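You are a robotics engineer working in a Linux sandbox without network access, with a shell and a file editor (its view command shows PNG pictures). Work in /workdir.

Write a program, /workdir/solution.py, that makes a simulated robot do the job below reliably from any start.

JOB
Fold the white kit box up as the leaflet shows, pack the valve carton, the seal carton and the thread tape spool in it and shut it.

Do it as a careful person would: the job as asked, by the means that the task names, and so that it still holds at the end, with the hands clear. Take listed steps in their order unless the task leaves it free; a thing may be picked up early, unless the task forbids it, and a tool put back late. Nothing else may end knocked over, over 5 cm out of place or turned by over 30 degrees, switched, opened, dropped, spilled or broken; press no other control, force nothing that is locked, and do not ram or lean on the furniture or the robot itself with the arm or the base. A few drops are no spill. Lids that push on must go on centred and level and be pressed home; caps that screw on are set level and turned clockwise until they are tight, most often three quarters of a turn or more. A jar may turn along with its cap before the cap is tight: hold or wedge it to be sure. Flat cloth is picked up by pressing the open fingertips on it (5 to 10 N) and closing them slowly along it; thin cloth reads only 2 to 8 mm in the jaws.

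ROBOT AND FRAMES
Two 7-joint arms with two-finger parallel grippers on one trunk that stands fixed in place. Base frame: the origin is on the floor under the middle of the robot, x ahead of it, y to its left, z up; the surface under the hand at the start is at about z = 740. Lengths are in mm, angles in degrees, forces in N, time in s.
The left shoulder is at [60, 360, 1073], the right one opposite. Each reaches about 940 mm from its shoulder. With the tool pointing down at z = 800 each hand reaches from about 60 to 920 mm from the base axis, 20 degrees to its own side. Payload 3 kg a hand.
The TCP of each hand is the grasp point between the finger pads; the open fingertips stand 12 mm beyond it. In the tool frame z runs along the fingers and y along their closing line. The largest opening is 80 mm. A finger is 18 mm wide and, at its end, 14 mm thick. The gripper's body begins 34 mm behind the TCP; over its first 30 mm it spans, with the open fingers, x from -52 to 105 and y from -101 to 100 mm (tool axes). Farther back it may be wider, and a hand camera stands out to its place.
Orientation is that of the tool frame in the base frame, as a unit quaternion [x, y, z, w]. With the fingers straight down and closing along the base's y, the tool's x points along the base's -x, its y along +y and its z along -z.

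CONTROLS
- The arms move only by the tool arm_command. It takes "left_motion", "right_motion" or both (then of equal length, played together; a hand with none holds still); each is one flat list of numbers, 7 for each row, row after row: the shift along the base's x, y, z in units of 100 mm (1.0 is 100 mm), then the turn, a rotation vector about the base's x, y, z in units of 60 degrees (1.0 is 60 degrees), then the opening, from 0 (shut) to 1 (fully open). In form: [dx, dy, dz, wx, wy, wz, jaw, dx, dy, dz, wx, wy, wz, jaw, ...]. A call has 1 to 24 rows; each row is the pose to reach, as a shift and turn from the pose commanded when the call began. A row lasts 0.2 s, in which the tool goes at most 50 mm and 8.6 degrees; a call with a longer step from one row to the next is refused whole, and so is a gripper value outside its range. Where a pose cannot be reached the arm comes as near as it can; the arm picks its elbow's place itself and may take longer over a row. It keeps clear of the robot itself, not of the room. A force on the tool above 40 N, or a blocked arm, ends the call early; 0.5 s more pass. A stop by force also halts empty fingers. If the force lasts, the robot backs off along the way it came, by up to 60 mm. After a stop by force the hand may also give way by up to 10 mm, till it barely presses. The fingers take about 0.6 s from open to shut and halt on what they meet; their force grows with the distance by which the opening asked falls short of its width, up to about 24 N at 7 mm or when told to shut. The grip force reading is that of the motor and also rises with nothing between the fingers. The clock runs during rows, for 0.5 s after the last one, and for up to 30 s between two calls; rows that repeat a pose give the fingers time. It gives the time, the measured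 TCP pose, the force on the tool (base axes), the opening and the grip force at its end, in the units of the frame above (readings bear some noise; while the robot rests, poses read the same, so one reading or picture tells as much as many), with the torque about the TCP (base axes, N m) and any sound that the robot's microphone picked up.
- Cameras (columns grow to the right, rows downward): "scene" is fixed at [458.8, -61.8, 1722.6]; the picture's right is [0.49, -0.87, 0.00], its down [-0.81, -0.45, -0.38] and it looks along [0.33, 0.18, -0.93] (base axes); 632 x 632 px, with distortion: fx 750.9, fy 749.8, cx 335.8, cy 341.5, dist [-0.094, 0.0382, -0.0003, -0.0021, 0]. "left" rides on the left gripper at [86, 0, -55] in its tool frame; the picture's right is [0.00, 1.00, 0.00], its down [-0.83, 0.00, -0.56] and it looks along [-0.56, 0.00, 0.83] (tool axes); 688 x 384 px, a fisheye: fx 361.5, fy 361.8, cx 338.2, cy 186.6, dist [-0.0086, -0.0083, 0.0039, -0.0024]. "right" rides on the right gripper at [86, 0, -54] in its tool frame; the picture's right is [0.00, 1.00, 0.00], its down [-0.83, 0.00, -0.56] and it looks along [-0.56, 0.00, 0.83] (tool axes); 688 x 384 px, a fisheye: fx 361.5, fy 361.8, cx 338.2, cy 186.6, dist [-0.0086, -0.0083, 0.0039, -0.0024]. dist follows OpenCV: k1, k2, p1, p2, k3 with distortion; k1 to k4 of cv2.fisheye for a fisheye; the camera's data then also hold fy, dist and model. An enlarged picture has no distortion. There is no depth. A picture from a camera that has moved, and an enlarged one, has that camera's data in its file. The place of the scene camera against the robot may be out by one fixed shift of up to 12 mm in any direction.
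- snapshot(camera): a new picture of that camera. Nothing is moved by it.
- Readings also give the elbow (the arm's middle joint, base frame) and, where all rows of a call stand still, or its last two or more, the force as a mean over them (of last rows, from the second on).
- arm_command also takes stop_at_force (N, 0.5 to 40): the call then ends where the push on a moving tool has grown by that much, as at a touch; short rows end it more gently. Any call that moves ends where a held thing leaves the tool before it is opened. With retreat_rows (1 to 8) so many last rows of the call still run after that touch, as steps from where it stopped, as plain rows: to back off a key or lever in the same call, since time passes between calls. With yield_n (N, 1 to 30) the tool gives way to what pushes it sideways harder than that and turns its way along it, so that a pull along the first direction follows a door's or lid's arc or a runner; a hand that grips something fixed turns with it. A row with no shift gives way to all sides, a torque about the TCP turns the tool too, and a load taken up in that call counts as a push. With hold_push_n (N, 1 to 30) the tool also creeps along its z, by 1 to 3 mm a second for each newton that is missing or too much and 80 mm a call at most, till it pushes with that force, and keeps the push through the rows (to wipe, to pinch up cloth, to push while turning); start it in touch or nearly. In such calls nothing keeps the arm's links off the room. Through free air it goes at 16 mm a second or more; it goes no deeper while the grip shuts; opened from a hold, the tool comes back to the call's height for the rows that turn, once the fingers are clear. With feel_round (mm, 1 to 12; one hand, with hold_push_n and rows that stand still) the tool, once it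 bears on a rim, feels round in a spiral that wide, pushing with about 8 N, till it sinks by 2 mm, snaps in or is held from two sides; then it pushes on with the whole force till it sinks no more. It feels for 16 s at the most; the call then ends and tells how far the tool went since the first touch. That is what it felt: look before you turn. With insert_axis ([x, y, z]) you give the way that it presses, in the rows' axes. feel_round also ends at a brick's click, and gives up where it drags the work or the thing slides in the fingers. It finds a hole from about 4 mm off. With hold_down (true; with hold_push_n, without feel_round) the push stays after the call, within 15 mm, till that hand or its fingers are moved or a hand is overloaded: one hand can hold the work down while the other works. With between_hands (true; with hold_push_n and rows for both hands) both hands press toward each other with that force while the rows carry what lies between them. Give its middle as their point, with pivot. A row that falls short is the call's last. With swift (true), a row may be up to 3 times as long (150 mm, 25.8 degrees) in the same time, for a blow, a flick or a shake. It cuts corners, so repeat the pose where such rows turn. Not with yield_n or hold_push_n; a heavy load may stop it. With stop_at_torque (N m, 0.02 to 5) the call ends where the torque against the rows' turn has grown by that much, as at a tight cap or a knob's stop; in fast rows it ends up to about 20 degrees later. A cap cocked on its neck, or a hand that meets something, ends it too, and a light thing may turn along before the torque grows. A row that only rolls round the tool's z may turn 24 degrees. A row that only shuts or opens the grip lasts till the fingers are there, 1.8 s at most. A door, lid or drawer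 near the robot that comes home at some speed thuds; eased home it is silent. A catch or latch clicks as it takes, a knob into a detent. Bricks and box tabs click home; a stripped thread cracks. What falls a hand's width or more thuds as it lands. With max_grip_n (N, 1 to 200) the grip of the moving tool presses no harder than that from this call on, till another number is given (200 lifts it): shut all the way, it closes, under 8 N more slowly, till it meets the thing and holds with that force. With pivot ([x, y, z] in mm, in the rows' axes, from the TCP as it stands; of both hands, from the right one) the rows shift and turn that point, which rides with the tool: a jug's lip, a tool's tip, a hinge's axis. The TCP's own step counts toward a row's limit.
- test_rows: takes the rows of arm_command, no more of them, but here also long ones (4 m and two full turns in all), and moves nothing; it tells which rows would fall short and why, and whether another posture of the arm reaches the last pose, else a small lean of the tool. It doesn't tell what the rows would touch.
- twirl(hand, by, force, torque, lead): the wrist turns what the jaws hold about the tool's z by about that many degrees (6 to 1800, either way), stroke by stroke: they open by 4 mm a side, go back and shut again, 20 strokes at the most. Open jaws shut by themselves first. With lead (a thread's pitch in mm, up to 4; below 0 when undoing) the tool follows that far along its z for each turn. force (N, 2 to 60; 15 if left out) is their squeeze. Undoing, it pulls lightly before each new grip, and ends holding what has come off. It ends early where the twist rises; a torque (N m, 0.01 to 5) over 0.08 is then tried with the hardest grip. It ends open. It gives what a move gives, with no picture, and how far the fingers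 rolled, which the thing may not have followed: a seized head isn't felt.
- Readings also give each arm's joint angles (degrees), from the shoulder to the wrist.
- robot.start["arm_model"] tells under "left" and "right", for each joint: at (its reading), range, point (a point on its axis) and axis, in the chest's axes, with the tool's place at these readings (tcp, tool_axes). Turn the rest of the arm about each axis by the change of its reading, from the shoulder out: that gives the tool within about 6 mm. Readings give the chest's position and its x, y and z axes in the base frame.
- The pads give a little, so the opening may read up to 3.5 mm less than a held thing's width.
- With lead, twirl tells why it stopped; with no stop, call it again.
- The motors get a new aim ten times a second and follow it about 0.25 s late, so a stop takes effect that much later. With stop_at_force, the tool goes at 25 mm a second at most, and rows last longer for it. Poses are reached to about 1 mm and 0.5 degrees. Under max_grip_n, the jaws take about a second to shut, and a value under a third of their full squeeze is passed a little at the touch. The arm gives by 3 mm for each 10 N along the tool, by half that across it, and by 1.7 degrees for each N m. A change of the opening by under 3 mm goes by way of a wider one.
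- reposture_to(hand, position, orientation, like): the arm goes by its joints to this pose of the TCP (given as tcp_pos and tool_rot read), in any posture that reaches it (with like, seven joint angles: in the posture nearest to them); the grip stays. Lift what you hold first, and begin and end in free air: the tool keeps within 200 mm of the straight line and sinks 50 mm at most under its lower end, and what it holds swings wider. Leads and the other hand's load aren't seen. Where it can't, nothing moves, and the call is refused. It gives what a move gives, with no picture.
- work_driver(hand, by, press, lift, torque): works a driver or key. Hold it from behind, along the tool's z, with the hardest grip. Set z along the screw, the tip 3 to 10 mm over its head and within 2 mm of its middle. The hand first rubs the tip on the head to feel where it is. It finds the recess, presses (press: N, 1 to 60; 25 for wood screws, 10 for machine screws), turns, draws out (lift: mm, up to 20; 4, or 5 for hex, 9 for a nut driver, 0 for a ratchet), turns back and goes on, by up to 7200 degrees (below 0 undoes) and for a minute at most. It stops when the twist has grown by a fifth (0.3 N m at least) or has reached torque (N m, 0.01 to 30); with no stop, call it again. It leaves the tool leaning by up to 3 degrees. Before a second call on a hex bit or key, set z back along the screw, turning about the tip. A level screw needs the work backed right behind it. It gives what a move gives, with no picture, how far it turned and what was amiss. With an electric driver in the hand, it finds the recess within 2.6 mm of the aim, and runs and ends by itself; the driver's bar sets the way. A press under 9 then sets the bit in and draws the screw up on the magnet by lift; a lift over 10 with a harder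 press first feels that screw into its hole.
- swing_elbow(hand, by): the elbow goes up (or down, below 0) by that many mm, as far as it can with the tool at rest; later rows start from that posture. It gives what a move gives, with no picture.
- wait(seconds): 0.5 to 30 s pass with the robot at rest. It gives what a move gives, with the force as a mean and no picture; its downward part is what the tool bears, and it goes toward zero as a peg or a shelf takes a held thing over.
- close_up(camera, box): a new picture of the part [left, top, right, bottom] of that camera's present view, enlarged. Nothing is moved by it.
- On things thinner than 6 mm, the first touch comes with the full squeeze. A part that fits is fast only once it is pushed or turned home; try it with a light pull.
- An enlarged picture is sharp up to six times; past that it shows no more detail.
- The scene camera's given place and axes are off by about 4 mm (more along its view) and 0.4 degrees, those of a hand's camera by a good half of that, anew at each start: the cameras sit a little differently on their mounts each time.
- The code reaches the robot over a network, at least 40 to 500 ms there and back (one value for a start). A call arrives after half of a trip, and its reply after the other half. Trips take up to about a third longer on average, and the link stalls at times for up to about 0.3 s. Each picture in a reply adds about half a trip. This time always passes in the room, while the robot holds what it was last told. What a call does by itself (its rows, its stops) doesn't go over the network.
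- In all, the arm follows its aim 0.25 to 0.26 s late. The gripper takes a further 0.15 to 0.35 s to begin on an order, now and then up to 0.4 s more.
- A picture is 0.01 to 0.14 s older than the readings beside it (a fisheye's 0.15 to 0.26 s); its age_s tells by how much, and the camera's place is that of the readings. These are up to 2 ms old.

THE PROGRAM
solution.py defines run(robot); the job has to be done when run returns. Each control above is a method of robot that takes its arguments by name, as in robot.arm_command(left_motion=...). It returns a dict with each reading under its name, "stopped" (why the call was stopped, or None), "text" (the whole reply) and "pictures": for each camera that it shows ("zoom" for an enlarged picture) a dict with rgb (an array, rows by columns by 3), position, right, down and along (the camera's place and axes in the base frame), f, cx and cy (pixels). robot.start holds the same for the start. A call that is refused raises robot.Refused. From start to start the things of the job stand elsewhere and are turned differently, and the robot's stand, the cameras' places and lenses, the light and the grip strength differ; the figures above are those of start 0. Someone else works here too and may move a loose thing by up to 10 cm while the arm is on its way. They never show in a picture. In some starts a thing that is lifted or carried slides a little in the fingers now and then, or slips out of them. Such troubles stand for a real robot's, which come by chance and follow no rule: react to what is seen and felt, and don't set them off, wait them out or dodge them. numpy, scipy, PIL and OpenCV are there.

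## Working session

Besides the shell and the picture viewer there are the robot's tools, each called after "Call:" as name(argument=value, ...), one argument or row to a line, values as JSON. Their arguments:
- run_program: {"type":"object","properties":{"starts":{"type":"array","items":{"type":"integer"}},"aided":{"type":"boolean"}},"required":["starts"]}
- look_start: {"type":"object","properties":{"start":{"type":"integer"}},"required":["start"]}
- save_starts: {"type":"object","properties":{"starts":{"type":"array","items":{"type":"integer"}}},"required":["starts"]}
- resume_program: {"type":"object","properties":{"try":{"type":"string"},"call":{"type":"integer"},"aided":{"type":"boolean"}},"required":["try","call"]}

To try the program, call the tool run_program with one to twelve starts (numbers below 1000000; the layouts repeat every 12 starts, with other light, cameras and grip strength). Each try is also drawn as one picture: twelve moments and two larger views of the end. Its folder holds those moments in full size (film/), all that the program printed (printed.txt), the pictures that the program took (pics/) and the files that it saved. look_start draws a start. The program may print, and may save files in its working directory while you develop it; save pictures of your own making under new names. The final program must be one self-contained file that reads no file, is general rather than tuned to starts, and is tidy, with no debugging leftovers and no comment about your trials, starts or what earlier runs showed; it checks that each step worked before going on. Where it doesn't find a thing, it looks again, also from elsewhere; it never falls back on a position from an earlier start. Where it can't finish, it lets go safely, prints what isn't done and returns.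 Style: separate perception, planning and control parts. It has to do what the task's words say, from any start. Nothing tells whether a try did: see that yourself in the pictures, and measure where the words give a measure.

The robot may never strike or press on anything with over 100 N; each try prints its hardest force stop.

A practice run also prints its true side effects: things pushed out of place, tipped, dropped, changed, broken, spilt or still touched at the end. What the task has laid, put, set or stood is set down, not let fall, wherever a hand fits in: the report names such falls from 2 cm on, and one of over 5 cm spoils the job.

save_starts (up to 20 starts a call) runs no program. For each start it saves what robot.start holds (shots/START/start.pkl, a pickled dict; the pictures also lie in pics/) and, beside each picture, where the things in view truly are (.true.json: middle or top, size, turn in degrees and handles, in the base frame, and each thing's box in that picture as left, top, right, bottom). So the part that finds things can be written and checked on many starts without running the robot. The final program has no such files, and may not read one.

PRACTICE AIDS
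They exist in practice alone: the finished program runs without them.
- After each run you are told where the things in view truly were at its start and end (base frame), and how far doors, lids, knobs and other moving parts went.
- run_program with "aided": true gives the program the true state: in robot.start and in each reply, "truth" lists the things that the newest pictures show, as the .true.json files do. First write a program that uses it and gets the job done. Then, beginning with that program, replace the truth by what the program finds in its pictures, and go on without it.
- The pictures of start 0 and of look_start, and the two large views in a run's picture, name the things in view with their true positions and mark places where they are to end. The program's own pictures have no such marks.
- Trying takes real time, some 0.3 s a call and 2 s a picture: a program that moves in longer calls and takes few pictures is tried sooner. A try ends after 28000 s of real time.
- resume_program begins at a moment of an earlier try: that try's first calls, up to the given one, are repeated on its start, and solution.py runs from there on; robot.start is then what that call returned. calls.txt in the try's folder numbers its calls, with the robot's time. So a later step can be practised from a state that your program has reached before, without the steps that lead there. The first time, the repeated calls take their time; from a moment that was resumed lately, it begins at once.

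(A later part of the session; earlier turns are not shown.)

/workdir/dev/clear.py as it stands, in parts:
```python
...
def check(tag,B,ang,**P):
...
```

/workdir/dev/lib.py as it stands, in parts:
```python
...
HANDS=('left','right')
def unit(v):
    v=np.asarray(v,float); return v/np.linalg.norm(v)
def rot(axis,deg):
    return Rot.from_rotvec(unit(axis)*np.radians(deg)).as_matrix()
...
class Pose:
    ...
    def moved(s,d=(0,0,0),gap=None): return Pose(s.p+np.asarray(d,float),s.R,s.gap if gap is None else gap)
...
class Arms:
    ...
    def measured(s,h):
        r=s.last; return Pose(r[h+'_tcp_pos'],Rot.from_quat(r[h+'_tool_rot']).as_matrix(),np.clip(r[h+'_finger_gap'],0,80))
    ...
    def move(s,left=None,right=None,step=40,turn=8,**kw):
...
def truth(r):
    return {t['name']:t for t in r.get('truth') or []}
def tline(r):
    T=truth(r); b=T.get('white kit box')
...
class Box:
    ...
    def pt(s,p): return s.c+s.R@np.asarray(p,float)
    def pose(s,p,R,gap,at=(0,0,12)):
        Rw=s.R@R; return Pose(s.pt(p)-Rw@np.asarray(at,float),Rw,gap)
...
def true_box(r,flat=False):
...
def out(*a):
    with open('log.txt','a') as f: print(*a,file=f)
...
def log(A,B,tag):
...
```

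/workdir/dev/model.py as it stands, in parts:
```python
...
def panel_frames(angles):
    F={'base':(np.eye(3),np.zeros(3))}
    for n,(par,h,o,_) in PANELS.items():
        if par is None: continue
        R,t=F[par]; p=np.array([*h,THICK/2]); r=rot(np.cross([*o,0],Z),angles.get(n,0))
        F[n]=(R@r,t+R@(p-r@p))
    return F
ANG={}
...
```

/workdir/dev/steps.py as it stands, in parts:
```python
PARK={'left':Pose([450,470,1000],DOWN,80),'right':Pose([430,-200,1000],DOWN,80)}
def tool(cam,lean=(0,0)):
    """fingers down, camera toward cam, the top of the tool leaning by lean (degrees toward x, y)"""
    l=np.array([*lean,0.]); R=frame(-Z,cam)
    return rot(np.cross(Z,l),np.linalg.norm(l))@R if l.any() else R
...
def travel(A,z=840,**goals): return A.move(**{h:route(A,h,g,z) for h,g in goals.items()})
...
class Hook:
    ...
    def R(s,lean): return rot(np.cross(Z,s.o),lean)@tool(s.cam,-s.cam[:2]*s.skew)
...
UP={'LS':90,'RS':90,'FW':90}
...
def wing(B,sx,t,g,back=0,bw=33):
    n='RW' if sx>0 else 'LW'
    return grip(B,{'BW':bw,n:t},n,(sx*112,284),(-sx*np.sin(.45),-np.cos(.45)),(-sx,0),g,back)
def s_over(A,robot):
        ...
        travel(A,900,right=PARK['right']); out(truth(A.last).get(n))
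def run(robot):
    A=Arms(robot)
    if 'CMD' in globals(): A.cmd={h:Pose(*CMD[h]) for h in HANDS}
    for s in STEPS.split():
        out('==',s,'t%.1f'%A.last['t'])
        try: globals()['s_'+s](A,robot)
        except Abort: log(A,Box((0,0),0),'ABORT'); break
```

```bash
cd /workdir; python - <<'E'
s=open('dev/steps.py').read()
new='''def lid_angles(psi): return {'BW':min(90,180-psi),'LID':max(0,90-psi)}
def push_wing(B,sx,psi,th,off=0,up=0,r=33,s=135):
    n='RW' if sx>0 else 'LW'; R,t=panel_frames({**lid_angles(psi),n:th})[n]
    p=R@[sx*(82+r),144.2+s,0]+t+[sx*off,0,up]
    return B.pose(p,tool(rot(Z,15)@X*sx,(sx*(22 if sx>0 else 30),sx*8)),0,(-9,-14,12-np.interp(th,[50,80],[6,0])))
def s_lid(A,robot):
    B=true_box(A.last); p0=180-ANG['BW']-ANG['LID']
    both=lambda qs,**kw:dict(left=[push_wing(B,1,*q,**kw) for q in qs],right=[push_wing(B,-1,*q,**kw) for q in qs])
    rr=lambda th:np.interp(th,[50,85],[46,33])
    travel(A,950,left=push_wing(B,1,p0,45,12,r=46),right=push_wing(B,-1,p0,45,12,r=46)); log(A,B,'at')
    A.move(**{h:[push_wing(B,sx,p0,t,r=rr(t)) for t in range(45,101,5)] for h,sx in zip(HANDS,(1,-1))},step=4); log(A,B,'squeezed')
    for b in (120,95,85,70,58,45,35,26):
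        A.move(**both([(p,100) for p in np.linspace(p0,b,int((p0-b)/3)+2)[1:]])); p0=b; log(A,B,f'psi {b}')
    A.move(**both([(p0,85)]),step=3); log(A,B,'eased'); A.move(**both([(p0,85)],off=15,up=50)); log(A,B,'free')
def run(robot):'''
s=s.replace('def run(robot):',new); open('dev/steps.py','w').write(s)
E
cat > dev/c1.py <<'E'
from clear import *
exec(open('steps.py').read())
T=dict(UP,LFE=90,RFE=90,WT=80,IW=100,LBE=85,RBE=85,FL=68)
B=Box((576,105),0)
for psi,th in ((147,45),(147,100),(120,100),(90,100),(60,100),(26,100)):
    check(f'{psi} {th}',B,{**T,**lid_angles(psi),'LW':th,'RW':th},left=push_wing(B,1,psi,th),right=push_wing(B,-1,psi,th))
E
cd dev; python c1.py
```

```text
147 45
  left ik 0.0 q3 5 q4 84 q7 -167 table 127 card: body-RW 22 body-FL 32 block-RW 40
  right ik 0.0 q3 -4 q4 71 q7 74 table 99 card: body-LW 24 block-LW 39 block-FL 43
  hands: fore-wrist 52 fore-fore 123 fore-block 157 fore-body 160
147 100
  left ik 0.0 q3 4 q4 92 q7 -167 table 141 card: body-FL 11 body-RW 31 body-LID 43
  right ik 0.0 q3 -3 q4 69 q7 70 table 99 card: body-LW 33 block-FL 37 body-FL 38
  hands: fore-wrist 43 fore-fore 117 block-block 130 fore-block 140
120 100
  left ik 0.0 q3 6 q4 90 q7 -160 table 190 card: body-FL 10 block-FL 21 body-LID 22
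  right ik 0.0 q3 1 q4 91 q7 74 table 99 card: block-FL 20 body-FL 30 body-LW 32
  hands: fore-wrist 40 fore-fore 118 block-block 130 fore-block 131
90 100
  left ik 0.0 q3 9 q4 84 q7 -152 table 199 card: body-LID 5 body-FL 6 body-RW 11
  right ik 0.0 q3 5 q4 112 q7 79 table 99 card: block-FL 17 body-LID 19 body-LW 23
  hands: fore-wrist 75 fore-body 127 fore-block 130 block-block 130
60 100
  left ik 0.0 q3 10 q4 79 q7 -147 table 165 card: body-LID 2 body-RW 3 body-FL 7
  right ik 0.0 q3 3 q4 121 q7 87 table 99 card: body-LID 13 block-LID 13 body-LW 13
  hands: fore-wrist 104 block-block 130 fore-body 134 fore-block 138
26 100
  left ik 0.0 q3 11 q4 74 q7 -145 table 94 card: body-LID 8 body-RW 9 body-FL 14
  right ik 0.0 q3 6 q4 121 q7 107 table 99 card: body-LID 5 body-LW 7 body-FL 9
  hands: fore-wrist 126 block-block 130 fore-fore 143 fore-block 149
```

```bash
cd /workdir; python - <<'E'
s=open('dev/steps.py').read()
s=s.replace("tool(rot(Z,15)@X*sx,(sx*(22 if sx>0 else 30),sx*8)),0,(-9,-14,12-np.interp(th,[50,80],[6,0])))","tool(X*sx,(sx*(24 if sx>0 else 34),0)),0,(-9,-sx*np.interp(th,[50,90],[0,14]),12-np.interp(th,[50,80],[6,0])))")
open('dev/steps.py','w').write(s)
E
cd dev; python c1.py; cd ..; tail -3 runs/044_start3/calls.txt; ./B "lid look" 44 171
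```

```text
147 45
  left ik 0.0 q3 4 q4 82 q7 -177 table 125 card: body-RW 23 block-FL 35 block-RW 40
  right ik 0.0 q3 -5 q4 67 q7 89 table 99 card: body-LW 23 block-LW 38 block-FL 44
  hands: fore-wrist 56 fore-fore 109 fore-block 159 fore-body 163
147 100
  left ik 0.0 q3 5 q4 90 q7 -176 table 140 card: body-FL 23 body-RW 31 block-RW 44
  right ik 0.0 q3 -1 q4 70 q7 89 table 99 card: body-FL 30 body-LW 34 block-LW 45
  hands: fore-wrist 48 fore-fore 104 block-block 136 fore-block 144
120 100
  left ik 0.0 q3 6 q4 87 q7 -170 table 189 card: body-FL 18 block-FL 22 body-LID 28
  right ik 0.0 q3 -1 q4 92 q7 92 table 99 card: body-FL 24 block-FL 27 body-LID 29
  hands: fore-wrist 34 fore-fore 103 fore-block 132 fore-body 132
90 100
  left ik 0.0 q3 9 q4 79 q7 -162 table 198 card: body-LID 9 block-FL 11 body-FL 12
  right ik 0.0 q3 5 q4 112 q7 97 table 99 card: body-LID 13 body-LW 18 block-FL 18
  hands: fore-wrist 59 fore-body 121 fore-fore 123 fore-block 131
60 100
  left ik 0.0 q3 10 q4 72 q7 -157 table 163 card: body-LID 4 body-RW 5 body-FL 10
  right ik 0.0 q3 5 q4 122 q7 105 table 99 card: body-LID 12 body-LW 12 block-LID 15
  hands: fore-wrist 88 fore-body 124 block-block 136 fore-fore 137
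26 100
  left ik 0.0 q3 10 q4 66 q7 -155 table 92 card: body-LID 4 body-RW 5 body-FL 9
  right ik 0.0 q3 0 q4 103 q7 -65 table 99 card: body-LID 12 body-LW 12 block-LID 16
  hands: fore-fore 99 fore-wrist 111 block-block 136 fore-body 137
171 470.7 s arm_command
172 471.0 s snapshot
173 471.5 s close_up
```

Call:
resume_program(
  try="044_start3",
  call=171,
  aided=true,
)

```text
start 3: the program ran to its end; ended at 497 s after 10 calls; force stops 0; side effects: kit box lid is still touched; kit box flap is still touched; kit box right dust is still touched; kit box left dust is still touched; picture: runs/045_start3/film.png
truly, at the start (base frame, mm): white kit box middle [703.0, 162.0, 741.0], turned 24.0 degrees; valve carton middle [843.0, -149.0, 750.0], turned -60.0 degrees; white kit box inside top [703.0, 164.0, 743.0], turned 24.0 degrees; seal carton middle [715.0, -105.0, 750.0], turned -107.0 degrees; thread tape spool middle [709.0, -192.0, 749.0], turned -99.0 degrees; white kit box left back ear middle [553.0, 224.0, 741.0], turned to 0.0 degrees (shut 90.0, open 0.0); white kit box left lid wing middle [515.0, 335.0, 741.0], turned to 0.0 degrees (shut 90.0, open 0.0); white kit box back wall middle [656.0, 270.0, 741.0], turned to -0.0 degrees (shut 90.0, open 0.0); white kit box lid middle [610.0, 374.0, 741.0], turned to -0.0 degrees (shut 90.0, open 0.0); white kit box left side middle [600.0, 116.0, 741.0], turned to -0.0 degrees (shut 90.0, open 0.0); white kit box lid flap middle [566.0, 473.0, 741.0], turned to 0.0 degrees (shut 90.0, open 0.0); white kit box right back ear middle [759.0, 315.0, 741.0], turned to 0.0 degrees (shut 90.0, open 0.0); white kit box right lid wing middle [703.0, 418.0, 741.0], turned to 0.0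 degrees (shut 90.0, open 0.0); white kit box left front ear middle [648.0, 9.0, 741.0], turned to -0.0 degrees (shut 90.0, open 0.0); white kit box right side middle [807.0, 208.0, 741.0], turned to -0.0 degrees (shut 90.0, open 0.0); white kit box front wall middle [751.0, 54.0, 741.0], turned to -0.0 degrees (shut 90.0, open 0.0)
truly, at the end (base frame, mm): white kit box middle [577.0, 83.0, 741.0], turned 1.0 degrees; valve carton middle [577.0, 130.0, 753.0], turned -179.0 degrees; white kit box inside top [577.0, 85.0, 743.0], turned 1.0 degrees; seal carton middle [544.0, 54.0, 753.0], turned -179.0 degrees; thread tape spool middle [615.0, 57.0, 752.0], turned -99.0 degrees; white kit box left lid wing middle [494.0, 112.0, 847.0], turned to 90.7 degrees (shut 90.0, open 0.0); white kit box right lid wing middle [654.0, 116.0, 848.0], turned to 100.3 degrees (shut 90.0, open 0.0); white kit box left side middle [490.0, 81.0, 768.0], turned to 90.6 degrees (shut 90.0, open 0.0); white kit box lid flap middle [577.0, 55.0, 916.0], turned to 68.4 degrees (shut 90.0, open 0.0); white kit box right side middle [663.0, 85.0, 768.0], turned to 90.0 degrees (shut 90.0, open 0.0); white kit box lid middle [576.0, 132.0, 858.0], turned to 55.9 degrees (shut 90.0, open 0.0); white kit box right front ear middle [636.0, -4.0, 768.0], turned to 89.6 degrees (shut 90.0, open 0.0); white kit box wall top middle [578.0, -5.0, 795.0], turned to 81.0 degrees (shut 90.0, open 0.0); white kit box left back ear middle [517.0, 162.0, 768.0], turned to 105.9 degrees (shut 90.0, open 0.0); white kit box inner wall middle [578.0, -2.0, 769.0], turned to 98.1 degrees (shut 90.0, open 0.0); white kit box front wall middle [579.0, -9.0, 768.0], turned to 89.5 degrees (shut 90.0, open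 0.0)
truly, parts that move: white kit box left back ear turns from 90 (shut) to 0 (open) degrees: 0 at the start, 0 to 105.9 on the way, 105.9 at the end; white kit box left lid wing turns from 90 (shut) to 0 (open) degrees: 0 at the start, 0 to 95 on the way, 90.7 at the end; white kit box back wall turns from 90 (shut) to 0 (open) degrees: -0 at the start, -0 to 73.2 on the way, 72.5 at the end; white kit box lid turns from 90 (shut) to 0 (open) degrees: -0 at the start, -0.8 to 55.9 on the way, 55.9 at the end; white kit box left side turns from 90 (shut) to 0 (open) degrees: -0 at the start, -0 to 90.6 on the way, 90.6 at the end; white kit box lid flap turns from 90 (shut) to 0 (open) degrees: 0 at the start, 0 to 68.4 on the way, 68.4 at the end; white kit box right back ear turns from 90 (shut) to 0 (open) degrees: 0 at the start, 0 to 89 on the way, 89 at the end; white kit box right lid wing turns from 90 (shut) to 0 (open) degrees: 0 at the start, 0 to 102.8 on the way, 100.3 at the end
```

```bash
cd /workdir; ./L
```

```text
/workdir/runs/045_start3 14:39
== lid #171
at       #173 |l e-2.6,2.5,-1.6 |r e-0.9,3.1,0.3 | box 576,105,741 yaw 1 tilt 0 LS=89.8 RS=89.6 RFE=89.6 LBE=85.5 RBE=85.3 BW=34.5 LID=-0.8 LW=49.4 RW=48.9 FL=68.4
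squeezed #174 |l F4.6,-0.8,0.3 |r F-4.2,0.6,1.0 | box 576,95,741 yaw 1 tilt 0 BW=32.7 LID=-0.2 LW=95.0 RW=98.7
psi 120  #175 |l F4.4,1.1,-0.3 |r F-3.4,0.5,0.5 | box 577,88,742 yaw 1 tilt 0 LBE=87.4 RBE=87.3 WT=81.0 BW=55.1 LID=1.5
psi 95   #176 |l F3.5,0.6,2.9 |r F-5.1,-0.0,2.1 e0.0,2.8,2.0 | box 575,82,741 yaw 0 tilt 0 LBE=88.3 RBE=88.2 BW=67.8 LID=14.5 RW=102.4
psi 85   #177 |l F3.8,-0.8,2.3 |r F-3.6,0.3,2.1 | BW=73.2 LID=19.1 LW=93.8 RW=101.4
psi 70   #178 |l F2.5,0.5,1.3 |r F-2.9,0.7,2.5 | box 576,82,741 yaw 0 tilt 0 BW=72.5 LID=34.9 RW=100.8
psi 58   #179 |l F3.2,-0.2,1.4 |r F-4.2,-0.9,1.4 | box 576,83,741 yaw 1 tilt 0 IW=98.1 LID=48.1 RW=102.8
psi 45   #180 |l F1.8,-0.1,1.7 |r F-2.5,-0.5,2.2 | box 577,83,741 yaw 1 tilt 0 LBE=100.7 RBE=89.0 LID=55.8 LW=90.9 RW=102.0
SHORT left  row 2 (row 2: joint 1 at its end (1 is at the shoulder); short by 7.0 mm and 0.0 degrees)
ABORT    #181 |l F1.2,-1.1,4.6 |r F-1.6,-0.4,0.7 e0.9,4.6,10.7 | LS=90.6 LBE=105.8 FW=89.5 RW=100.4
```

```bash
cd /workdir/dev; python - <<'E'
from kin import *
for h in HANDS: print(M[h]['range'],np.array(M[h]['axis']).round(2).tolist(),np.array(M[h]['point']).round().tolist())
for l in open('../runs/045_start3/rec.jsonl'):
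    r=json.loads(l)['r']; print(r['left_tcp_pos'],r['left_joint angles'],r['right_joint angles'])
E
```

```text
[[-164.0, 164.0], [-99.0, 99.0], [-164.0, 164.0], [6.0, 174.0], [-164.0, 164.0], [-33.0, 179.0], [-209.0, 119.0]] [[0.0, 0.0, -1.0], [0.12, 0.99, 0.0], [-0.09, 0.01, -1.0], [0.18, 0.98, -0.01], [-0.87, 0.16, 0.46], [0.18, 0.98, 0.0], [-0.0, 0.0, 1.0]] [[60.0, 360.0, 0.0], [60.0, 360.0, 0.0], [87.0, 357.0, 315.0], [168.0, 342.0, 308.0], [541.0, 272.0, 205.0], [541.0, 272.0, 205.0], [627.0, 256.0, 98.0]]
[[-164.0, 164.0], [-99.0, 99.0], [-164.0, 164.0], [6.0, 174.0], [-164.0, 164.0], [-33.0, 179.0], [-209.0, 119.0]] [[0.0, 0.0, 1.0], [-0.26, 0.97, 0.0], [-0.07, -0.02, 1.0], [-0.34, 0.94, -0.01], [0.79, 0.29, -0.54], [-0.34, 0.94, 0.0], [0.0, 0.0, -1.0]] [[60.0, -360.0, 0.0], [60.0, -360.0, 0.0], [37.0, -366.0, 315.0], [114.0, -338.0, 321.0], [460.0, -212.0, 184.0], [460.0, -212.0, 184.0], [543.0, -182.0, 77.0]]
[700.1, 341.3, 953.2] [135.7, -76.7, -92.2, 74.4, -63.4, 109.9, -139.7] [67.4, 41.8, -1.8, 79.5, -37.6, 51.0, 88.7]
[709.0, 337.7, 872.0] [139.3, -81.8, -97.6, 71.5, -67.6, 106.4, -149.0] [69.1, 53.2, -3.5, 71.5, -39.3, 48.5, 92.5]
[664.4, 321.0, 879.3] [131.6, -82.1, -94.4, 85.9, -67.3, 105.5, -141.8] [65.4, 53.4, -3.7, 70.8, -38.7, 46.6, 88.6]
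[664.6, 249.7, 927.9] [138.9, -79.1, -91.8, 82.6, -62.9, 107.6, -136.5] [64.0, 36.6, -5.4, 93.0, -42.0, 40.4, 90.5]
[664.1, 166.9, 938.9] [149.1, -78.5, -92.4, 76.6, -60.7, 107.2, -132.0] [62.2, 25.2, -8.3, 109.9, -47.1, 33.6, 92.9]
[664.6, 138.2, 933.7] [152.9, -80.0, -91.9, 73.9, -61.8, 107.3, -130.5] [61.8, 22.3, -9.8, 115.5, -50.0, 30.6, 94.8]
[665.2, 106.4, 917.8] [157.5, -81.1, -93.3, 70.7, -62.3, 105.8, -129.8] [61.3, 20.9, -12.0, 120.7, -54.7, 26.7, 98.3]
[664.3, 84.4, 898.7] [160.5, -82.4, -94.6, 68.8, -62.9, 104.3, -129.3] [61.2, 21.0, -14.0, 123.6, -59.0, 23.6, 101.9]
[664.2, 64.9, 874.1] [163.7, -84.1, -96.2, 66.1, -63.8, 102.5, -129.4] [61.6, 22.5, -16.4, 125.5, -64.9, 20.4, 107.4]
[665.2, 62.3, 870.1] [164.2, -86.7, -93.3, 65.2, -67.2, 104.1, -128.9] [61.7, 23.9, -17.3, 125.4, -66.8, 19.1, 109.5]
```

```bash
cd /workdir/dev; python - <<'E'
from kin import *
import glob
for run in range(30,45):
    f=glob.glob(f'../runs/{run:03d}*/rec.jsonl')
    if not f: continue
    prev=None
    for l in open(f[0]):
        r=json.loads(l)['r']; q=np.array([r['left_joint angles'][2],r['right_joint angles'][2]])
        if prev is None or np.abs(q-prev).max()>25: print(run,r['t'],np.round(r['left_tcp_pos']),np.round(r['left_joint angles']),np.round(r['right_joint angles'])); prev=q
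E
```

```text
30 36.1 [688. 249. 801.] [-19.  48.  32.  95. -20.  55. -70.] [ 42.  35.   4. 115.   0.  39.  45.]
30 68.5 [432. 216. 743.] [ 57.  37. -30. 159. -10. -32. -32.] [36. 49.  2. 91. -0. 48. 37.]
30 74.0 [468. 224. 778.] [-19.  27.  21. 151. -50.  -8. -27.] [36. 49.  2. 91. -0. 48. 38.]
30 91.7 [473. 213. 828.] [-46.  25.  49. 153. -47.   0. -30.] [36. 49.  2. 91. -0. 48. 38.]
31 36.1 [689. 183. 801.] [ -6.  50.  28.  88. -26.  62. -59.] [ 51.  38.  -2. 121.  -3.   4.  52.]
31 73.1 [698. 162. 790.] [ -24.   67.   54.   83.  -41.   67. -130.] [ 66.  45. -10. 100. -23.  35.  66.]
32 36.1 [689. 183. 801.] [ -6.  50.  28.  88. -26.  62. -59.] [ 51.  38.  -2. 121.  -3.   4.  52.]
32 55.5 [737. 162. 829.] [ -20.   68.   54.   71.  -38.   75. -133.] [ 69.  48. -14. 103. -54.  28.  20.]
32 59.8 [737. 162. 830.] [ -20.   68.   54.   71.  -38.   74. -133.] [ 40.  51.  15.  90. -22.  46. -25.]
32 81.2 [652. 164. 777.] [ -28.   67.   55.   89.  -39.   69. -129.] [ 60.  47. -11. 102. -20.  12.  57.]
32 100.1 [571. 391. 804.] [-29.  27.  25. 129. -29.  36.  20.] [ 57.  34.  -4. 111. -16.  20.  53.]
32 130.2 [572. 390. 759.] [-27.  33.  21. 127. -33.  31.  22.] [ 18.  39.  24. 111. -27.  35. -62.]
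32 181.8 [612. 267. 759.] [-16.  41.  26. 112. -28.  45.  28.] [ 53.  40. -10. 112.  21.   8.  23.]
33 92.2 [649. 164. 775.] [ -28.   67.   55.   90.  -39.   69. -128.] [ 61.  48. -12. 102. -20.  12.  57.]
34 126.6 [569. 390. 803.] [-28.  27.  24. 129. -29.  36.  20.] [ 57.  35.  -4. 111. -15.  20.  53.]
34 135.0 [570. 391. 759.] [-28.  33.  22. 127. -33.  31.  23.] [ 18.  61.  22.  68. -23.  55. -66.]
35 126.5 [569. 389. 802.] [-28.  27.  24. 129. -28.  35.  21.] [ 57.  35.  -4. 111. -15.  20.  53.]
35 132.9 [569. 388. 759.] [-27.  33.  22. 127. -34.  31.  24.] [ 18.  62.  22.  68. -24.  55. -66.]
35 142.2 [569. 388. 759.] [-27.  33.  22. 127. -34.  31.  24.] [ 45.  63.  -9.  61.   9.  57. 103.]
35 151.4 [569. 388. 759.] [-27.  33.  22. 127. -34.  31.  24.] [ 26.  34.  16. 119. -18.  30. -18.]
35 160.6 [568. 387. 759.] [-27.  33.  22. 128. -34.  31.  24.] [   8.   55.   45.   97.  -50.   49. -176.]
35 172.1 [568. 388. 759.] [-27.  33.  22. 128. -34.  31.  24.] [ 29.  23.   8. 124.  -5.  34.  39.]
36 172.1 [568. 388. 759.] [-27.  33.  22. 128. -34.  31.  24.] [ 29.  23.   8. 124.  -5.  34.  40.]
37 195.6 [607. 266. 760.] [-16.  41.  26. 113. -28.  46.  30.] [  4.  37.  26. 129.  16.  -7.  -0.]
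37 206.3 [607. 266. 760.] [-16.  41.  26. 113. -28.  46.  30.] [ 50.  40.  -8. 111.  14.   8.  26.]
38 195.0 [607. 266. 760.] [-16.  41.  26. 113. -28.  46.  30.] [  2.  37.  26. 129.  16.  -6.  -1.]
38 205.6 [607. 266. 760.] [-16.  41.  26. 113. -28.  46.  30.] [ 49.  40.  -7. 111.  15.   8.  26.]
39 195.0 [607. 266. 760.] [-16.  41.  26. 113. -28.  46.  30.] [  2.  37.  26. 129.  16.  -6.  -1.]
39 205.6 [607. 266. 760.] [-16.  41.  26. 113. -28.  46.  30.] [ 49.  40.  -7. 111.  15.   8.  26.]
40 235.6 [580. 334. 760.] [-21.  35.  23. 124. -30.  36.  28.] [  7.  42.  34. 117.   4.   4. -67.]
40 266.8 [471. 297. 789.] [ 16.  16.  -6. 152.   8.  12. 114.] [  8.  44.  33. 117.   4.   3. -67.]
40 275.0 [512. 221. 791.] [ -8.  23.  21. 140. -25.  20. -19.] [  8.  44.  33. 116.   4.   3. -67.]
40 287.2 [530. 264. 830.] [ -2.  16.  13. 141.  -8.  23.  26.] [-57.  26.  76. 147.  11.  11. -87.]
40 295.2 [579. 172. 900.] [-56.  39.  68. 134.  23.  23. -12.] [-57.  26.  76. 147.  11.  11. -87.]
40 314.4 [586.  87. 786.] [ 15.  35.  12. 116. -14.  30.  41.] [-57.  26.  76. 147.  11.  11. -87.]
40 321.6 [627.  77. 837.] [ 12.  34.  15. 108.  -9.  40.  34.] [-16.  32.  50. 134.   9.   0. -72.]
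41 289.8 [586.  86. 769.] [ 15.  37.  12. 116. -15.  28.  42.] [-56.  26.  76. 147.  11.  11. -87.]
41 296.0 [582. 126. 855.] [-31.  34.  50. 130.  10.  18.   7.] [-56.  26.  76. 147.  11.  11. -87.]
41 314.9 [587.  88. 769.] [ 15.  37.  11. 116. -14.  28.  41.] [-57.  26.  77. 147.  11.  11. -87.]
42 289.8 [586.  86. 769.] [ 15.  37.  12. 116. -15.  28.  42.] [-56.  26.  76. 147.  11.  11. -87.]
42 295.6 [570. 296. 922.] [-86.  78.  71. 130.  19.  48. -30.] [-57.  26.  76. 147.  11.  11. -87.]
42 308.6 [584.  87. 770.] [ 16.  37.  11. 116. -14.  28.  41.] [-57.  26.  76. 147.  11.  11. -87.]
42 318.2 [620. 149. 950.] [  7.  17.  14. 115.  -5.  48.  24.] [ -5.  42.  38. 120.   4.   6. -73.]
43 289.8 [586.  86. 769.] [ 15.  37.  12. 116. -15.  28.  42.] [-56.  26.  76. 147.  11.  11. -87.]
43 295.7 [569. 296. 922.] [-86.  77.  71. 130.  19.  48. -31.] [-57.  26.  77. 147.  11.  11. -87.]
43 308.6 [584.  87. 770.] [ 16.  37.  10. 116. -14.  28.  41.] [-57.  26.  77. 147.  11.  11. -87.]
43 318.0 [575. 150. 950.] [  8.  11.  14. 124.  -4.  45.  25.] [ -5.  39.  40. 128.   7.  -0. -74.]
43 344.6 [441. 389. 867.] [  59.  -70. -113.  162.  -31.   17. -190.] [ -4.  40.  39. 128.   6.  -2. -74.]
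43 359.1 [461. 372. 912.] [  64.  -41.  -87.  161.   -9.   20. -132.] [ -4.  41.  39. 128.   6.  -2. -74.]
43 365.9 [604. 454. 913.] [ 117.  -47. -132.   98.   12.   83.  -28.] [ -4.  41.  39. 128.   6.  -2. -74.]
43 386.9 [596. 376. 909.] [ 118.  -53. -104.  111.  -57.   87.   40.] [ -4.  41.  39. 128.   6.  -2. -74.]
44 391.8 [612. 369. 955.] [ 120.  -51. -101.  106.  -53.   92.   38.] [-77.  27.  86. 153.   8.  13. -92.]
44 394.5 [447. 475. 999.] [ 61. -64. -70. 146. -59.  79.  28.] [-77.  27.  87. 153.   8.  14. -92.]
44 397.9 [448. 475. 999.] [ 61. -63. -70. 145. -59.  79.  28.] [  2.  72.  25.  49. -28.  57. -96.]
44 435.4 [448. 474. 999.] [ 61. -63. -70. 145. -59.  79.  28.] [ 44.  36.  -2. 104.   2.  40.  40.]
```

```bash
cd /workdir; python - <<'E'
s=open('dev/steps.py').read()
s=s.replace("(-sx*np.sin(.45),-np.cos(.45)),(-sx,0),g,back)","(-sx*np.sin(.45),-np.cos(.45)),(-1,0),g,back)")
a=s.index('def s_lid'); b=s.index('def run(robot)')
new='''def s_posture(A,robot):
    for h in HANDS:
        if abs(A.last[h+'_joint angles'][2])>30:
            p=PARK[h]; A.last=robot.reposture_to(hand=h,position=list(p.p),orientation=list(Rot.from_matrix(p.R).as_quat()),like=[0,0,0,130,0,50,0]); A.cmd[h]=A.measured(h); out(h,A.last[h+'_joint angles'])
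def s_lid(A,robot):
    B=true_box(A.last); p0=180-ANG['BW']-ANG['LID']
    def P(sx,psi,th,**kw): return push_wing(B,sx,psi,th,**kw).moved(B.R@[0,np.interp(psi,[26,60,90,145],[-65,-55,-30,0]),np.interp(psi,[26,60,90,145],[2,5,5,0])])
    both=lambda qs,**kw:dict(left=[P(1,*q,**kw) for q in qs],right=[P(-1,*q,**kw) for q in qs])
    rr=lambda th:np.interp(th,[50,85],[46,33])
    travel(A,950,left=push_wing(B,1,p0,45,12,r=46),right=push_wing(B,-1,p0,45,12,r=46)); log(A,B,'at')
    for ts in ((45,50,55,60,65),(70,75,80,85),(90,95,100)):
        A.move(**{h:[push_wing(B,sx,p0,t,r=rr(t)) for t in ts] for h,sx in zip(HANDS,(1,-1))},step=4); log(A,B,'squeezed')
    for b in (120,95,85,70,58,45,35,26):
        A.move(**both([(p,100) for p in np.linspace(p0,b,int((p0-b)/3)+2)[1:]])); p0=b; log(A,B,f'psi {b}')
    A.move(**both([(p0,100)],off=10),step=3); log(A,B,'eased'); A.move(**both([(p0,100)],off=25,up=50)); log(A,B,'free')
'''
s=s[:a]+new+s[b:]
s=s.replace("-sx*np.interp(th,[50,90],[0,14])","-sx*np.interp(th,[50,90],[10,14])")
open('dev/steps.py','w').write(s)
E
./B "posture lid look" 44 171
```

```text
(no output)
```

Call:
resume_program(
  try="044_start3",
  call=171,
  aided=true,
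)

```text
start 3: the program ran to its end; ended at 507 s after 16 calls; force stops 0; side effects: none; picture: runs/046_start3/film.png
truly, at the start (base frame, mm): white kit box middle [703.0, 162.0, 741.0], turned 24.0 degrees; valve carton middle [843.0, -149.0, 750.0], turned -60.0 degrees; white kit box inside top [703.0, 164.0, 743.0], turned 24.0 degrees; seal carton middle [715.0, -105.0, 750.0], turned -107.0 degrees; thread tape spool middle [709.0, -192.0, 749.0], turned -99.0 degrees; white kit box left back ear middle [553.0, 224.0, 741.0], turned to 0.0 degrees (shut 90.0, open 0.0); white kit box left lid wing middle [515.0, 335.0, 741.0], turned to 0.0 degrees (shut 90.0, open 0.0); white kit box back wall middle [656.0, 270.0, 741.0], turned to -0.0 degrees (shut 90.0, open 0.0); white kit box lid middle [610.0, 374.0, 741.0], turned to -0.0 degrees (shut 90.0, open 0.0); white kit box left side middle [600.0, 116.0, 741.0], turned to -0.0 degrees (shut 90.0, open 0.0); white kit box lid flap middle [566.0, 473.0, 741.0], turned to 0.0 degrees (shut 90.0, open 0.0); white kit box right back ear middle [759.0, 315.0, 741.0], turned to 0.0 degrees (shut 90.0, open 0.0); white kit box right lid wing middle [703.0, 418.0, 741.0], turned to 0.0 degrees (shut 90.0, open 0.0); white kit box left front ear middle [648.0, 9.0, 741.0], turned to -0.0 degrees (shut 90.0, open 0.0); white kit box right side middle [807.0, 208.0, 741.0], turned to -0.0 degrees (shut 90.0, open 0.0); white kit box front wall middle [751.0, 54.0, 741.0], turned to -0.0 degrees (shut 90.0, open 0.0)
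truly, at the end (base frame, mm): white kit box middle [575.0, 6.0, 741.0], turned 1.0 degrees; valve carton middle [576.0, 49.0, 753.0], turned -177.0 degrees; white kit box inside top [575.0, 7.0, 743.0], turned 1.0 degrees; seal carton middle [543.0, -24.0, 753.0], turned -179.0 degrees; thread tape spool middle [613.0, -21.0, 752.0], turned -99.0 degrees; white kit box right side middle [662.0, 7.0, 768.0], turned to 88.7 degrees (shut 90.0, open 0.0); white kit box left side middle [488.0, 4.0, 768.0], turned to 88.7 degrees (shut 90.0, open 0.0); white kit box wall top middle [577.0, -83.0, 795.0], turned to 81.0 degrees (shut 90.0, open 0.0); white kit box right back ear middle [631.0, 97.0, 769.0], turned to 85.5 degrees (shut 90.0, open 0.0); white kit box inner wall middle [577.0, -79.0, 769.0], turned to 98.1 degrees (shut 90.0, open 0.0); white kit box front wall middle [577.0, -86.0, 768.0], turned to 89.5 degrees (shut 90.0, open 0.0); white kit box left back ear middle [515.0, 95.0, 769.0], turned to 86.3 degrees (shut 90.0, open 0.0); white kit box right lid wing middle [665.0, 161.0, 865.0], turned to 56.8 degrees (shut 90.0, open 0.0); white kit box left lid wing middle [478.0, 158.0, 864.0], turned to 55.4 degrees (shut 90.0, open 0.0); white kit box back wall middle [573.0, 118.0, 758.0], turned to 39.4 degrees (shut 90.0, open 0.0); white kit box lid middle [572.0, 174.0, 854.0], turned to 26.5 degrees (shut 90.0, open 0.0)
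truly, parts that move: white kit box left back ear turns from 90 (shut) to 0 (open) degrees: 0 at the start, 0 to 102 on the way, 86.3 at the end; white kit box left lid wing turns from 90 (shut) to 0 (open) degrees: 0 at the start, 0 to 97.5 on the way, 55.4 at the end; white kit box back wall turns from 90 (shut) to 0 (open) degrees: -0 at the start, -0 to 70.2 on the way, 39.4 at the end; white kit box lid turns from 90 (shut) to 0 (open) degrees: -0 at the start, -0.9 to 58.5 on the way, 26.5 at the end; white kit box left side turns from 90 (shut) to 0 (open) degrees: -0 at the start, -0 to 89.8 on the way, 88.7 at the end; white kit box lid flap turns from 90 (shut) to 0 (open) degrees: 0 at the start, 0 to 105.2 on the way, 105.2 at the end; white kit box right back ear turns from 90 (shut) to 0 (open) degrees: 0 at the start, 0 to 100.7 on the way, 85.5 at the end; white kit box right lid wing turns from 90 (shut) to 0 (open) degrees: 0 at the start, 0 to 98.5 on the way, 56.8 at the end
```

```bash
cd /workdir; ./L
```

```text
/workdir/runs/046_start3 14:42
== posture #171
left [-19.6, -19.2, 3.9, 150.4, 1.7, 48.8, -17.1]
== lid #172
at       #174 |l |r e-0.8,3.6,1.2 | box 576,105,741 yaw 1 tilt 0 LS=89.8 RS=89.6 LFE=89.6 LBE=85.5 RBE=85.3 BW=34.5 LID=-0.8 LW=49.4 RW=48.9 FL=68.4
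squeezed #175 |l |r F-2.5,-0.6,0.1 | box 576,106,741 yaw 1 tilt 0 LW=68.0 RW=68.5
squeezed #176 |l F3.1,-0.4,-0.2 |r F-1.8,0.4,0.9 | box 576,104,742 yaw 1 tilt 0 BW=33.2 LW=84.5 RW=85.5
squeezed #177 |l F3.5,0.1,0.8 |r F-3.0,0.7,-0.6 | LW=95.9 RW=96.8
psi 120  #178 |l F2.9,0.4,0.4 |r F-3.1,0.4,-1.4 | box 578,98,742 yaw 1 tilt 0 LBE=87.7 RBE=87.6 WT=81.0 BW=59.4 LID=2.4 RW=95.0
psi 95   #179 |l F4.6,-0.7,-0.8 |r F-3.8,0.3,-0.4 | box 580,37,745 yaw 1 tilt 2 LBE=88.3 RBE=88.3 BW=68.5 LW=96.5 RW=96.7
psi 85   #180 |l F3.9,0.3,-0.2 |r F-4.3,0.2,-0.8 | box 579,4,742 yaw 1 tilt 0 BW=70.2 LW=97.4 RW=98.5
psi 70   #181 |l F3.6,0.1,3.5 |r F-3.6,1.0,1.5 | box 579,4,741 yaw 1 tilt 0 BW=67.6 LID=25.3 LW=95.2 RW=97.7
psi 58   #182 |l F3.4,-0.3,2.3 |r F-3.5,0.4,-0.3 | box 578,4,741 yaw 1 tilt 0 BW=65.9 LID=43.1 LW=97.5
psi 45   #183 |l F3.5,0.5,4.9 |r F-2.7,-2.0,2.3 | LBE=102.0 RBE=100.7 IW=98.1 LID=58.5 LW=96.5 RW=98.5
psi 35   #184 |l F-0.8,-1.0,2.0 |r | box 576,6,741 yaw 1 tilt 0 LS=88.7 RS=88.7 LBE=97.5 RBE=97.0 LID=57.8 LW=83.3 RW=83.3 FL=105.2
psi 26   #185 |l |r | box 575,6,741 yaw 1 tilt 0 LBE=87.6 RBE=87.6 FW=89.5 LID=47.8 LW=73.5 RW=77.5
eased    #186 |l |r | LID=42.8 LW=60.4 RW=63.3
SHORT left  row 2 (row 2: the arm is stretched; short by 25.0 mm and 0.0 degrees)
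ABORT    #187 |l |r | LBE=86.3 RBE=85.5 BW=39.4 LW=55.4 RW=56.8
```

```bash
cd /workdir; python - <<'E'
s=open('dev/steps.py').read()
a=s.index('def s_lid'); b=s.index('def run(robot)')
new='''def s_wsq(A,robot):
    B=true_box(A.last); p0=180-ANG['BW']-ANG['LID']
    rr=lambda th:np.interp(th,[50,85],[46,33])
    travel(A,950,left=push_wing(B,1,p0,45,12,r=46),right=push_wing(B,-1,p0,45,12,r=46)); log(A,B,'at')
    A.move(**{h:[push_wing(B,sx,p0,t,r=rr(t)) for t in range(45,101,5)] for h,sx in zip(HANDS,(1,-1))},step=4); log(A,B,'squeezed')
def s_lid(A,robot):
    B=true_box(A.last); p0=146
    B=Box(B.pt([0,50,0]),B.yaw)
    def P(sx,psi,dy=0,**kw):
        p=push_wing(B,sx,psi,100,**kw); top=push_wing(B,sx,118,100,**kw).p[2]
        return p.moved(B.R@[0,dy,min(0,top-p.p[2])])
    both=lambda qs,**kw:dict(left=[P(1,*q,**kw) for q in qs],right=[P(-1,*q,**kw) for q in qs])
    A.move(**both([(p0,0)]),step=8); log(A,B,'shift'); a=(p0,0)
    for b in ((118,0),(90,-10),(68,-20),(68,-35),(66,-50),(58,-55),(50,-60),(42,-63),(34,-65),(26,-66)):
        A.move(**both(np.linspace(a,b,int((a[0]-b[0])/3)+4)[1:])); a=b; log(A,B,f'psi {b}')
    A.move(**both([a],off=8),step=3); log(A,B,'eased'); A.move(**both([a],off=12,up=50)); log(A,B,'free')
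'''
s=s[:a]+new+s[b:]
open('dev/steps.py','w').write(s)
s=open('dev/lib.py').read()
s=s.replace('''    return {t['name']:t for t in r.get('truth') or []}
''','''    T={t['name']:t for t in r.get('truth') or []}; k='white kit box '
    if k+'back wall' not in T and k+'lid' in T and k+'front wall' in T:
        d=np.subtract(T[k+'lid']['pivot'],T[k+'front wall']['pivot']); u=np.array([*d[:2],0.]); L=np.linalg.norm(u)
        T[k+'back wall']={'now':round(np.degrees(np.arctan2(d[2],L-183))),'pivot':T[k+'front wall']['pivot']+u/L*183}
    return T
''')
open('dev/lib.py','w').write(s)
E
./B "lid look" 46 177
```

```text
(no output)
```

Call:
resume_program(
  try="046_start3",
  call=177,
  aided=true,
)

```text
start 3: the program ran to its end; ended at 516 s after 15 calls; force stops 0; side effects: none; picture: runs/047_start3/film.png
truly, at the start (base frame, mm): white kit box middle [703.0, 162.0, 741.0], turned 24.0 degrees; valve carton middle [843.0, -149.0, 750.0], turned -60.0 degrees; white kit box inside top [703.0, 164.0, 743.0], turned 24.0 degrees; seal carton middle [715.0, -105.0, 750.0], turned -107.0 degrees; thread tape spool middle [709.0, -192.0, 749.0], turned -99.0 degrees; white kit box left back ear middle [553.0, 224.0, 741.0], turned to 0.0 degrees (shut 90.0, open 0.0); white kit box left lid wing middle [515.0, 335.0, 741.0], turned to 0.0 degrees (shut 90.0, open 0.0); white kit box back wall middle [656.0, 270.0, 741.0], turned to -0.0 degrees (shut 90.0, open 0.0); white kit box lid middle [610.0, 374.0, 741.0], turned to -0.0 degrees (shut 90.0, open 0.0); white kit box left side middle [600.0, 116.0, 741.0], turned to -0.0 degrees (shut 90.0, open 0.0); white kit box lid flap middle [566.0, 473.0, 741.0], turned to 0.0 degrees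 (shut 90.0, open 0.0); white kit box right back ear middle [759.0, 315.0, 741.0], turned to 0.0 degrees (shut 90.0, open 0.0); white kit box right lid wing middle [703.0, 418.0, 741.0], turned to 0.0 degrees (shut 90.0, open 0.0); white kit box left front ear middle [648.0, 9.0, 741.0], turned to -0.0 degrees (shut 90.0, open 0.0); white kit box right side middle [807.0, 208.0, 741.0], turned to -0.0 degrees (shut 90.0, open 0.0); white kit box front wall middle [751.0, 54.0, 741.0], turned to -0.0 degrees (shut 90.0, open 0.0)
truly, at the end (base frame, mm): white kit box middle [576.0, 82.0, 741.0], turned 1.0 degrees; valve carton middle [576.0, 129.0, 753.0], turned -179.0 degrees; white kit box inside top [576.0, 84.0, 743.0], turned 1.0 degrees; seal carton middle [543.0, 48.0, 753.0], turned -179.0 degrees; thread tape spool middle [614.0, 52.0, 752.0], turned -99.0 degrees; white kit box left lid wing middle [493.0, 83.0, 822.0], turned to 87.8 degrees (shut 90.0, open 0.0); white kit box right lid wing middle [659.0, 87.0, 822.0], turned to 87.7 degrees (shut 90.0, open 0.0); white kit box lid flap middle [578.0, 6.0, 867.0], turned to 68.4 degrees (shut 90.0, open 0.0); white kit box left side middle [489.0, 80.0, 768.0], turned to 89.8 degrees (shut 90.0, open 0.0); white kit box right side middle [663.0, 84.0, 768.0], turned to 89.6 degrees (shut 90.0, open 0.0); white kit box left front ear middle [521.0, -8.0, 768.0], turned to 89.6 degrees (shut 90.0, open 0.0); white kit box lid middle [575.0, 98.0, 838.0], turned to 59.5 degrees (shut 90.0, open 0.0); white kit box wall top middle [578.0, -7.0, 795.0], turned to 81.0 degrees (shut 90.0, open 0.0); white kit box inner wall middle [578.0, -3.0, 769.0], turned to 98.1 degrees (shut 90.0, open 0.0); white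 kit box front wall middle [578.0, -10.0, 768.0], turned to 89.5 degrees (shut 90.0, open 0.0); white kit box left back ear middle [516.0, 169.0, 768.0], turned to 90.0 degrees (shut 90.0, open 0.0)
truly, parts that move: white kit box left back ear turns from 90 (shut) to 0 (open) degrees: 0 at the start, 0 to 90 on the way, 90 at the end; white kit box left lid wing turns from 90 (shut) to 0 (open) degrees: 0 at the start, 0 to 96.9 on the way, 87.8 at the end; white kit box back wall turns from 90 (shut) to 0 (open) degrees: -0 at the start, -0 to 90.5 on the way, 90.5 at the end; white kit box lid turns from 90 (shut) to 0 (open) degrees: -0 at the start, -1.1 to 59.6 on the way, 59.5 at the end; white kit box left side turns from 90 (shut) to 0 (open) degrees: -0 at the start, -0 to 89.8 on the way, 89.8 at the end; white kit box lid flap turns from 90 (shut) to 0 (open) degrees: 0 at the start, 0 to 68.4 on the way, 68.4 at the end; white kit box right back ear turns from 90 (shut) to 0 (open) degrees: 0 at the start, 0 to 90 on the way, 90 at the end; white kit box right lid wing turns from 90 (shut) to 0 (open) degrees: 0 at the start, 0 to 99.3 on the way, 87.7 at the end
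```

```bash
cd /workdir; ./L
```

```text
/workdir/runs/047_start3 14:44
== lid #177
shift    #178 |l F2.6,-0.0,1.3 |r F-3.3,0.1,-0.5 | box 576,152,742 yaw 0 tilt 0 LS=89.8 RS=89.6 LFE=89.6 LBE=85.5 RBE=85.2 BW=33.7 LID=-1.1 LW=96.9 RW=97.5 FL=68.4
psi (118, 0) #179 |l F4.0,-0.6,-1.1 |r F-4.0,0.2,-1.1 | box 577,150,742 yaw 1 tilt 0 LBE=87.7 RBE=87.6 WT=81.0 BW=59.0 LID=1.0 LW=96.3
psi (90, -10) #180 |l F3.3,0.9,-0.6 |r F-3.0,-0.4,0.2 | box 576,142,741 yaw 0 tilt 0 LBE=89.2 RBE=89.2 BW=83.5 LID=6.6 LW=95.0 RW=98.2
psi (68, -20) #181 |l F3.7,0.5,2.5 |r F-2.6,-0.4,0.8 | box 577,117,741 yaw 1 tilt 0 BW=87.4 LID=16.7 LW=96.2 RW=98.8
psi (68, -35) #182 |l F2.4,0.1,-0.1 |r F-2.6,0.0,-0.1 | box 578,106,742 yaw 1 tilt 0 LBE=90.0 RBE=90.0 BW=90.5 LID=14.0 RW=98.3
psi (66, -50) #183 |l F3.1,1.0,-0.1 |r F-3.7,0.4,-0.1 | box 578,92,741 yaw 1 tilt 0 LID=16.9 LW=95.4
psi (58, -55) #184 |l F3.0,0.7,0.9 |r F-2.5,-0.2,1.4 | box 578,89,741 yaw 1 tilt 0 IW=98.1 LID=25.5 RW=97.8
psi (50, -60) #185 |l F3.9,1.1,0.3 |r F-2.9,0.3,0.2 | box 578,85,741 yaw 1 tilt 0 FW=89.5 BW=90.0 LID=34.2 RW=98.7
psi (42, -63) #186 |l F3.3,-0.0,1.4 |r F-2.9,0.9,-0.5 | box 578,83,741 yaw 2 tilt 0 LID=42.5
psi (34, -65) #187 |l F3.2,0.6,-0.3 |r F-3.4,0.6,0.0 | box 578,82,741 yaw 2 tilt 0 LID=51.4 RW=99.3
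psi (26, -66) #188 |l F3.4,-0.3,0.3 |r F-3.3,-0.1,0.7 | box 578,81,741 yaw 2 tilt 0 BW=91.0 LID=59.6 LW=94.5 RW=98.7
eased    #189 |l |r | box 576,82,741 yaw 1 tilt 0 BW=90.0 LW=87.8 RW=87.7
free     #190 |l |r |
== look #190
```

```bash
cd /workdir; python - <<'E'
s=open('dev/steps.py').read()
b=s.index('def run(robot)')
new='''def vee(B,psi,fl,r=22,d=26,lift=0):
    F=panel_frames({**lid_angles(psi),'FL':fl})
    a=F['LID'][0]@[0,318-d,-lift]+F['LID'][1]; b=F['FL'][0]@[0,318+r,-lift]+F['FL'][1]
    y=unit(a-b); return B.pose((a+b)/2,np.column_stack([-X,y,np.cross(-X,y)]),np.linalg.norm(a-b))
def back_stop(B,off,z=22): return B.pose([0,93+off,z],tool(Y,(0,12)),70,(-9,0,12))
def s_tuck(A,robot):
    B=true_box(A.last); p0=90-ANG['LID']
    travel(A,930,left=back_stop(B,10),right=vee(B,p0,68,lift=8)); A.move(left=back_stop(B,0),right=vee(B,p0,68),step=3); log(A,B,'at'); a=(p0,68)
    for b in ((26,85),(22,110),(16,110),(12,106)):
        A.move(right=[vee(B,*q) for q in np.linspace(a,b,7)[1:]]); a=b; log(A,B,f'vee {b}')
    A.move(right=[vee(B,12,95,lift=3),vee(B,12,95,lift=3).moved([0,0,35])],step=6); log(A,B,'off')
    top=lambda z,g=0:B.pose([0,-66,z],tool(-Y,(0,-8)),g,(9,0,12))
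    A.move(right=top(110,50))
    for z in (85,70,60,56,53,51):
        A.move(right=top(z,50),step=4); log(A,B,f'press {z}')
    A.move(right=top(100,50),left=back_stop(B,10,70),step=10); log(A,B,'free')
    travel(A,900,**PARK); A.last=robot.wait(seconds=20); log(A,B,'rest')
'''
s=s[:b]+new+s[b:]
open('dev/steps.py','w').write(s)
E
./B "tuck look" 47 190
```

```text
(no output)
```

Call:
resume_program(
  try="047_start3",
  call=190,
  aided=true,
)

```text
start 3: the program ran to its end; ended at 573 s after 19 calls; force stops 0; side effects: none; picture: runs/048_start3/film.png
truly, at the start (base frame, mm): white kit box middle [703.0, 162.0, 741.0], turned 24.0 degrees; valve carton middle [843.0, -149.0, 750.0], turned -60.0 degrees; white kit box inside top [703.0, 164.0, 743.0], turned 24.0 degrees; seal carton middle [715.0, -105.0, 750.0], turned -107.0 degrees; thread tape spool middle [709.0, -192.0, 749.0], turned -99.0 degrees; white kit box left back ear middle [553.0, 224.0, 741.0], turned to 0.0 degrees (shut 90.0, open 0.0); white kit box left lid wing middle [515.0, 335.0, 741.0], turned to 0.0 degrees (shut 90.0, open 0.0); white kit box back wall middle [656.0, 270.0, 741.0], turned to -0.0 degrees (shut 90.0, open 0.0); white kit box lid middle [610.0, 374.0, 741.0], turned to -0.0 degrees (shut 90.0, open 0.0); white kit box left side middle [600.0, 116.0, 741.0], turned to -0.0 degrees (shut 90.0, open 0.0); white kit box lid flap middle [566.0, 473.0, 741.0], turned to 0.0 degrees (shut 90.0, open 0.0); white kit box right back ear middle [759.0, 315.0, 741.0], turned to 0.0 degrees (shut 90.0, open 0.0); white kit box right lid wing middle [703.0, 418.0, 741.0], turned to 0.0 degrees (shut 90.0, open 0.0); white kit box left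 front ear middle [648.0, 9.0, 741.0], turned to -0.0 degrees (shut 90.0, open 0.0); white kit box right side middle [807.0, 208.0, 741.0], turned to -0.0 degrees (shut 90.0, open 0.0); white kit box front wall middle [751.0, 54.0, 741.0], turned to -0.0 degrees (shut 90.0, open 0.0)
truly, at the end (base frame, mm): white kit box middle [576.0, 82.0, 741.0], turned 1.0 degrees; valve carton middle [576.0, 128.0, 753.0], turned -179.0 degrees; white kit box inside top [576.0, 83.0, 743.0], turned 1.0 degrees; seal carton middle [543.0, 48.0, 753.0], turned -179.0 degrees; thread tape spool middle [614.0, 51.0, 752.0], turned -99.0 degrees; white kit box left front ear middle [520.0, -8.0, 768.0], turned to 89.6 degrees (shut 90.0, open 0.0); white kit box wall top middle [578.0, -7.0, 795.0], turned to 81.0 degrees (shut 90.0, open 0.0); white kit box front wall middle [578.0, -10.0, 768.0], turned to 89.5 degrees (shut 90.0, open 0.0); white kit box inner wall middle [578.0, -3.0, 769.0], turned to 98.1 degrees (shut 90.0, open 0.0); white kit box lid flap middle [578.0, 0.0, 768.0], turned to 89.0 degrees (shut 90.0, open 0.0); white kit box left side middle [489.0, 80.0, 768.0], turned to 89.7 degrees (shut 90.0, open 0.0); white kit box left lid wing middle [493.0, 81.0, 771.0], turned to 88.0 degrees (shut 90.0, open 0.0); white kit box lid middle [576.0, 86.0, 792.0], turned to 91.3 degrees (shut 90.0, open 0.0); white kit box left back ear middle [516.0, 168.0, 768.0], turned to 89.9 degrees (shut 90.0, open 0.0); white kit box back wall middle [574.0, 173.0, 768.0], turned to 90.4 degrees (shut 90.0, open 0.0); white kit box right back ear middle [631.0, 171.0, 768.0], turned to 89.9 degrees (shut 90.0, open 0.0)
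truly, parts that move: white kit box left back ear turns from 90 (shut) to 0 (open) degrees: 0 at the start, 0 to 90 on the way, 89.9 at the end; white kit box left lid wing turns from 90 (shut) to 0 (open) degrees: 0 at the start, 0 to 96.9 on the way, 88 at the end; white kit box back wall turns from 90 (shut) to 0 (open) degrees: -0 at the start, -0 to 90.5 on the way, 90.4 at the end; white kit box lid turns from 90 (shut) to 0 (open) degrees: -0 at the start, -1.1 to 91.3 on the way, 91.3 at the end; white kit box left side turns from 90 (shut) to 0 (open) degrees: -0 at the start, -0 to 89.8 on the way, 89.7 at the end; white kit box lid flap turns from 90 (shut) to 0 (open) degrees: 0 at the start, 0 to 104 on the way, 89 at the end; white kit box right back ear turns from 90 (shut) to 0 (open) degrees: 0 at the start, 0 to 90 on the way, 89.9 at the end; white kit box right lid wing turns from 90 (shut) to 0 (open) degrees: 0 at the start, 0 to 99.3 on the way, 88 at the end
```

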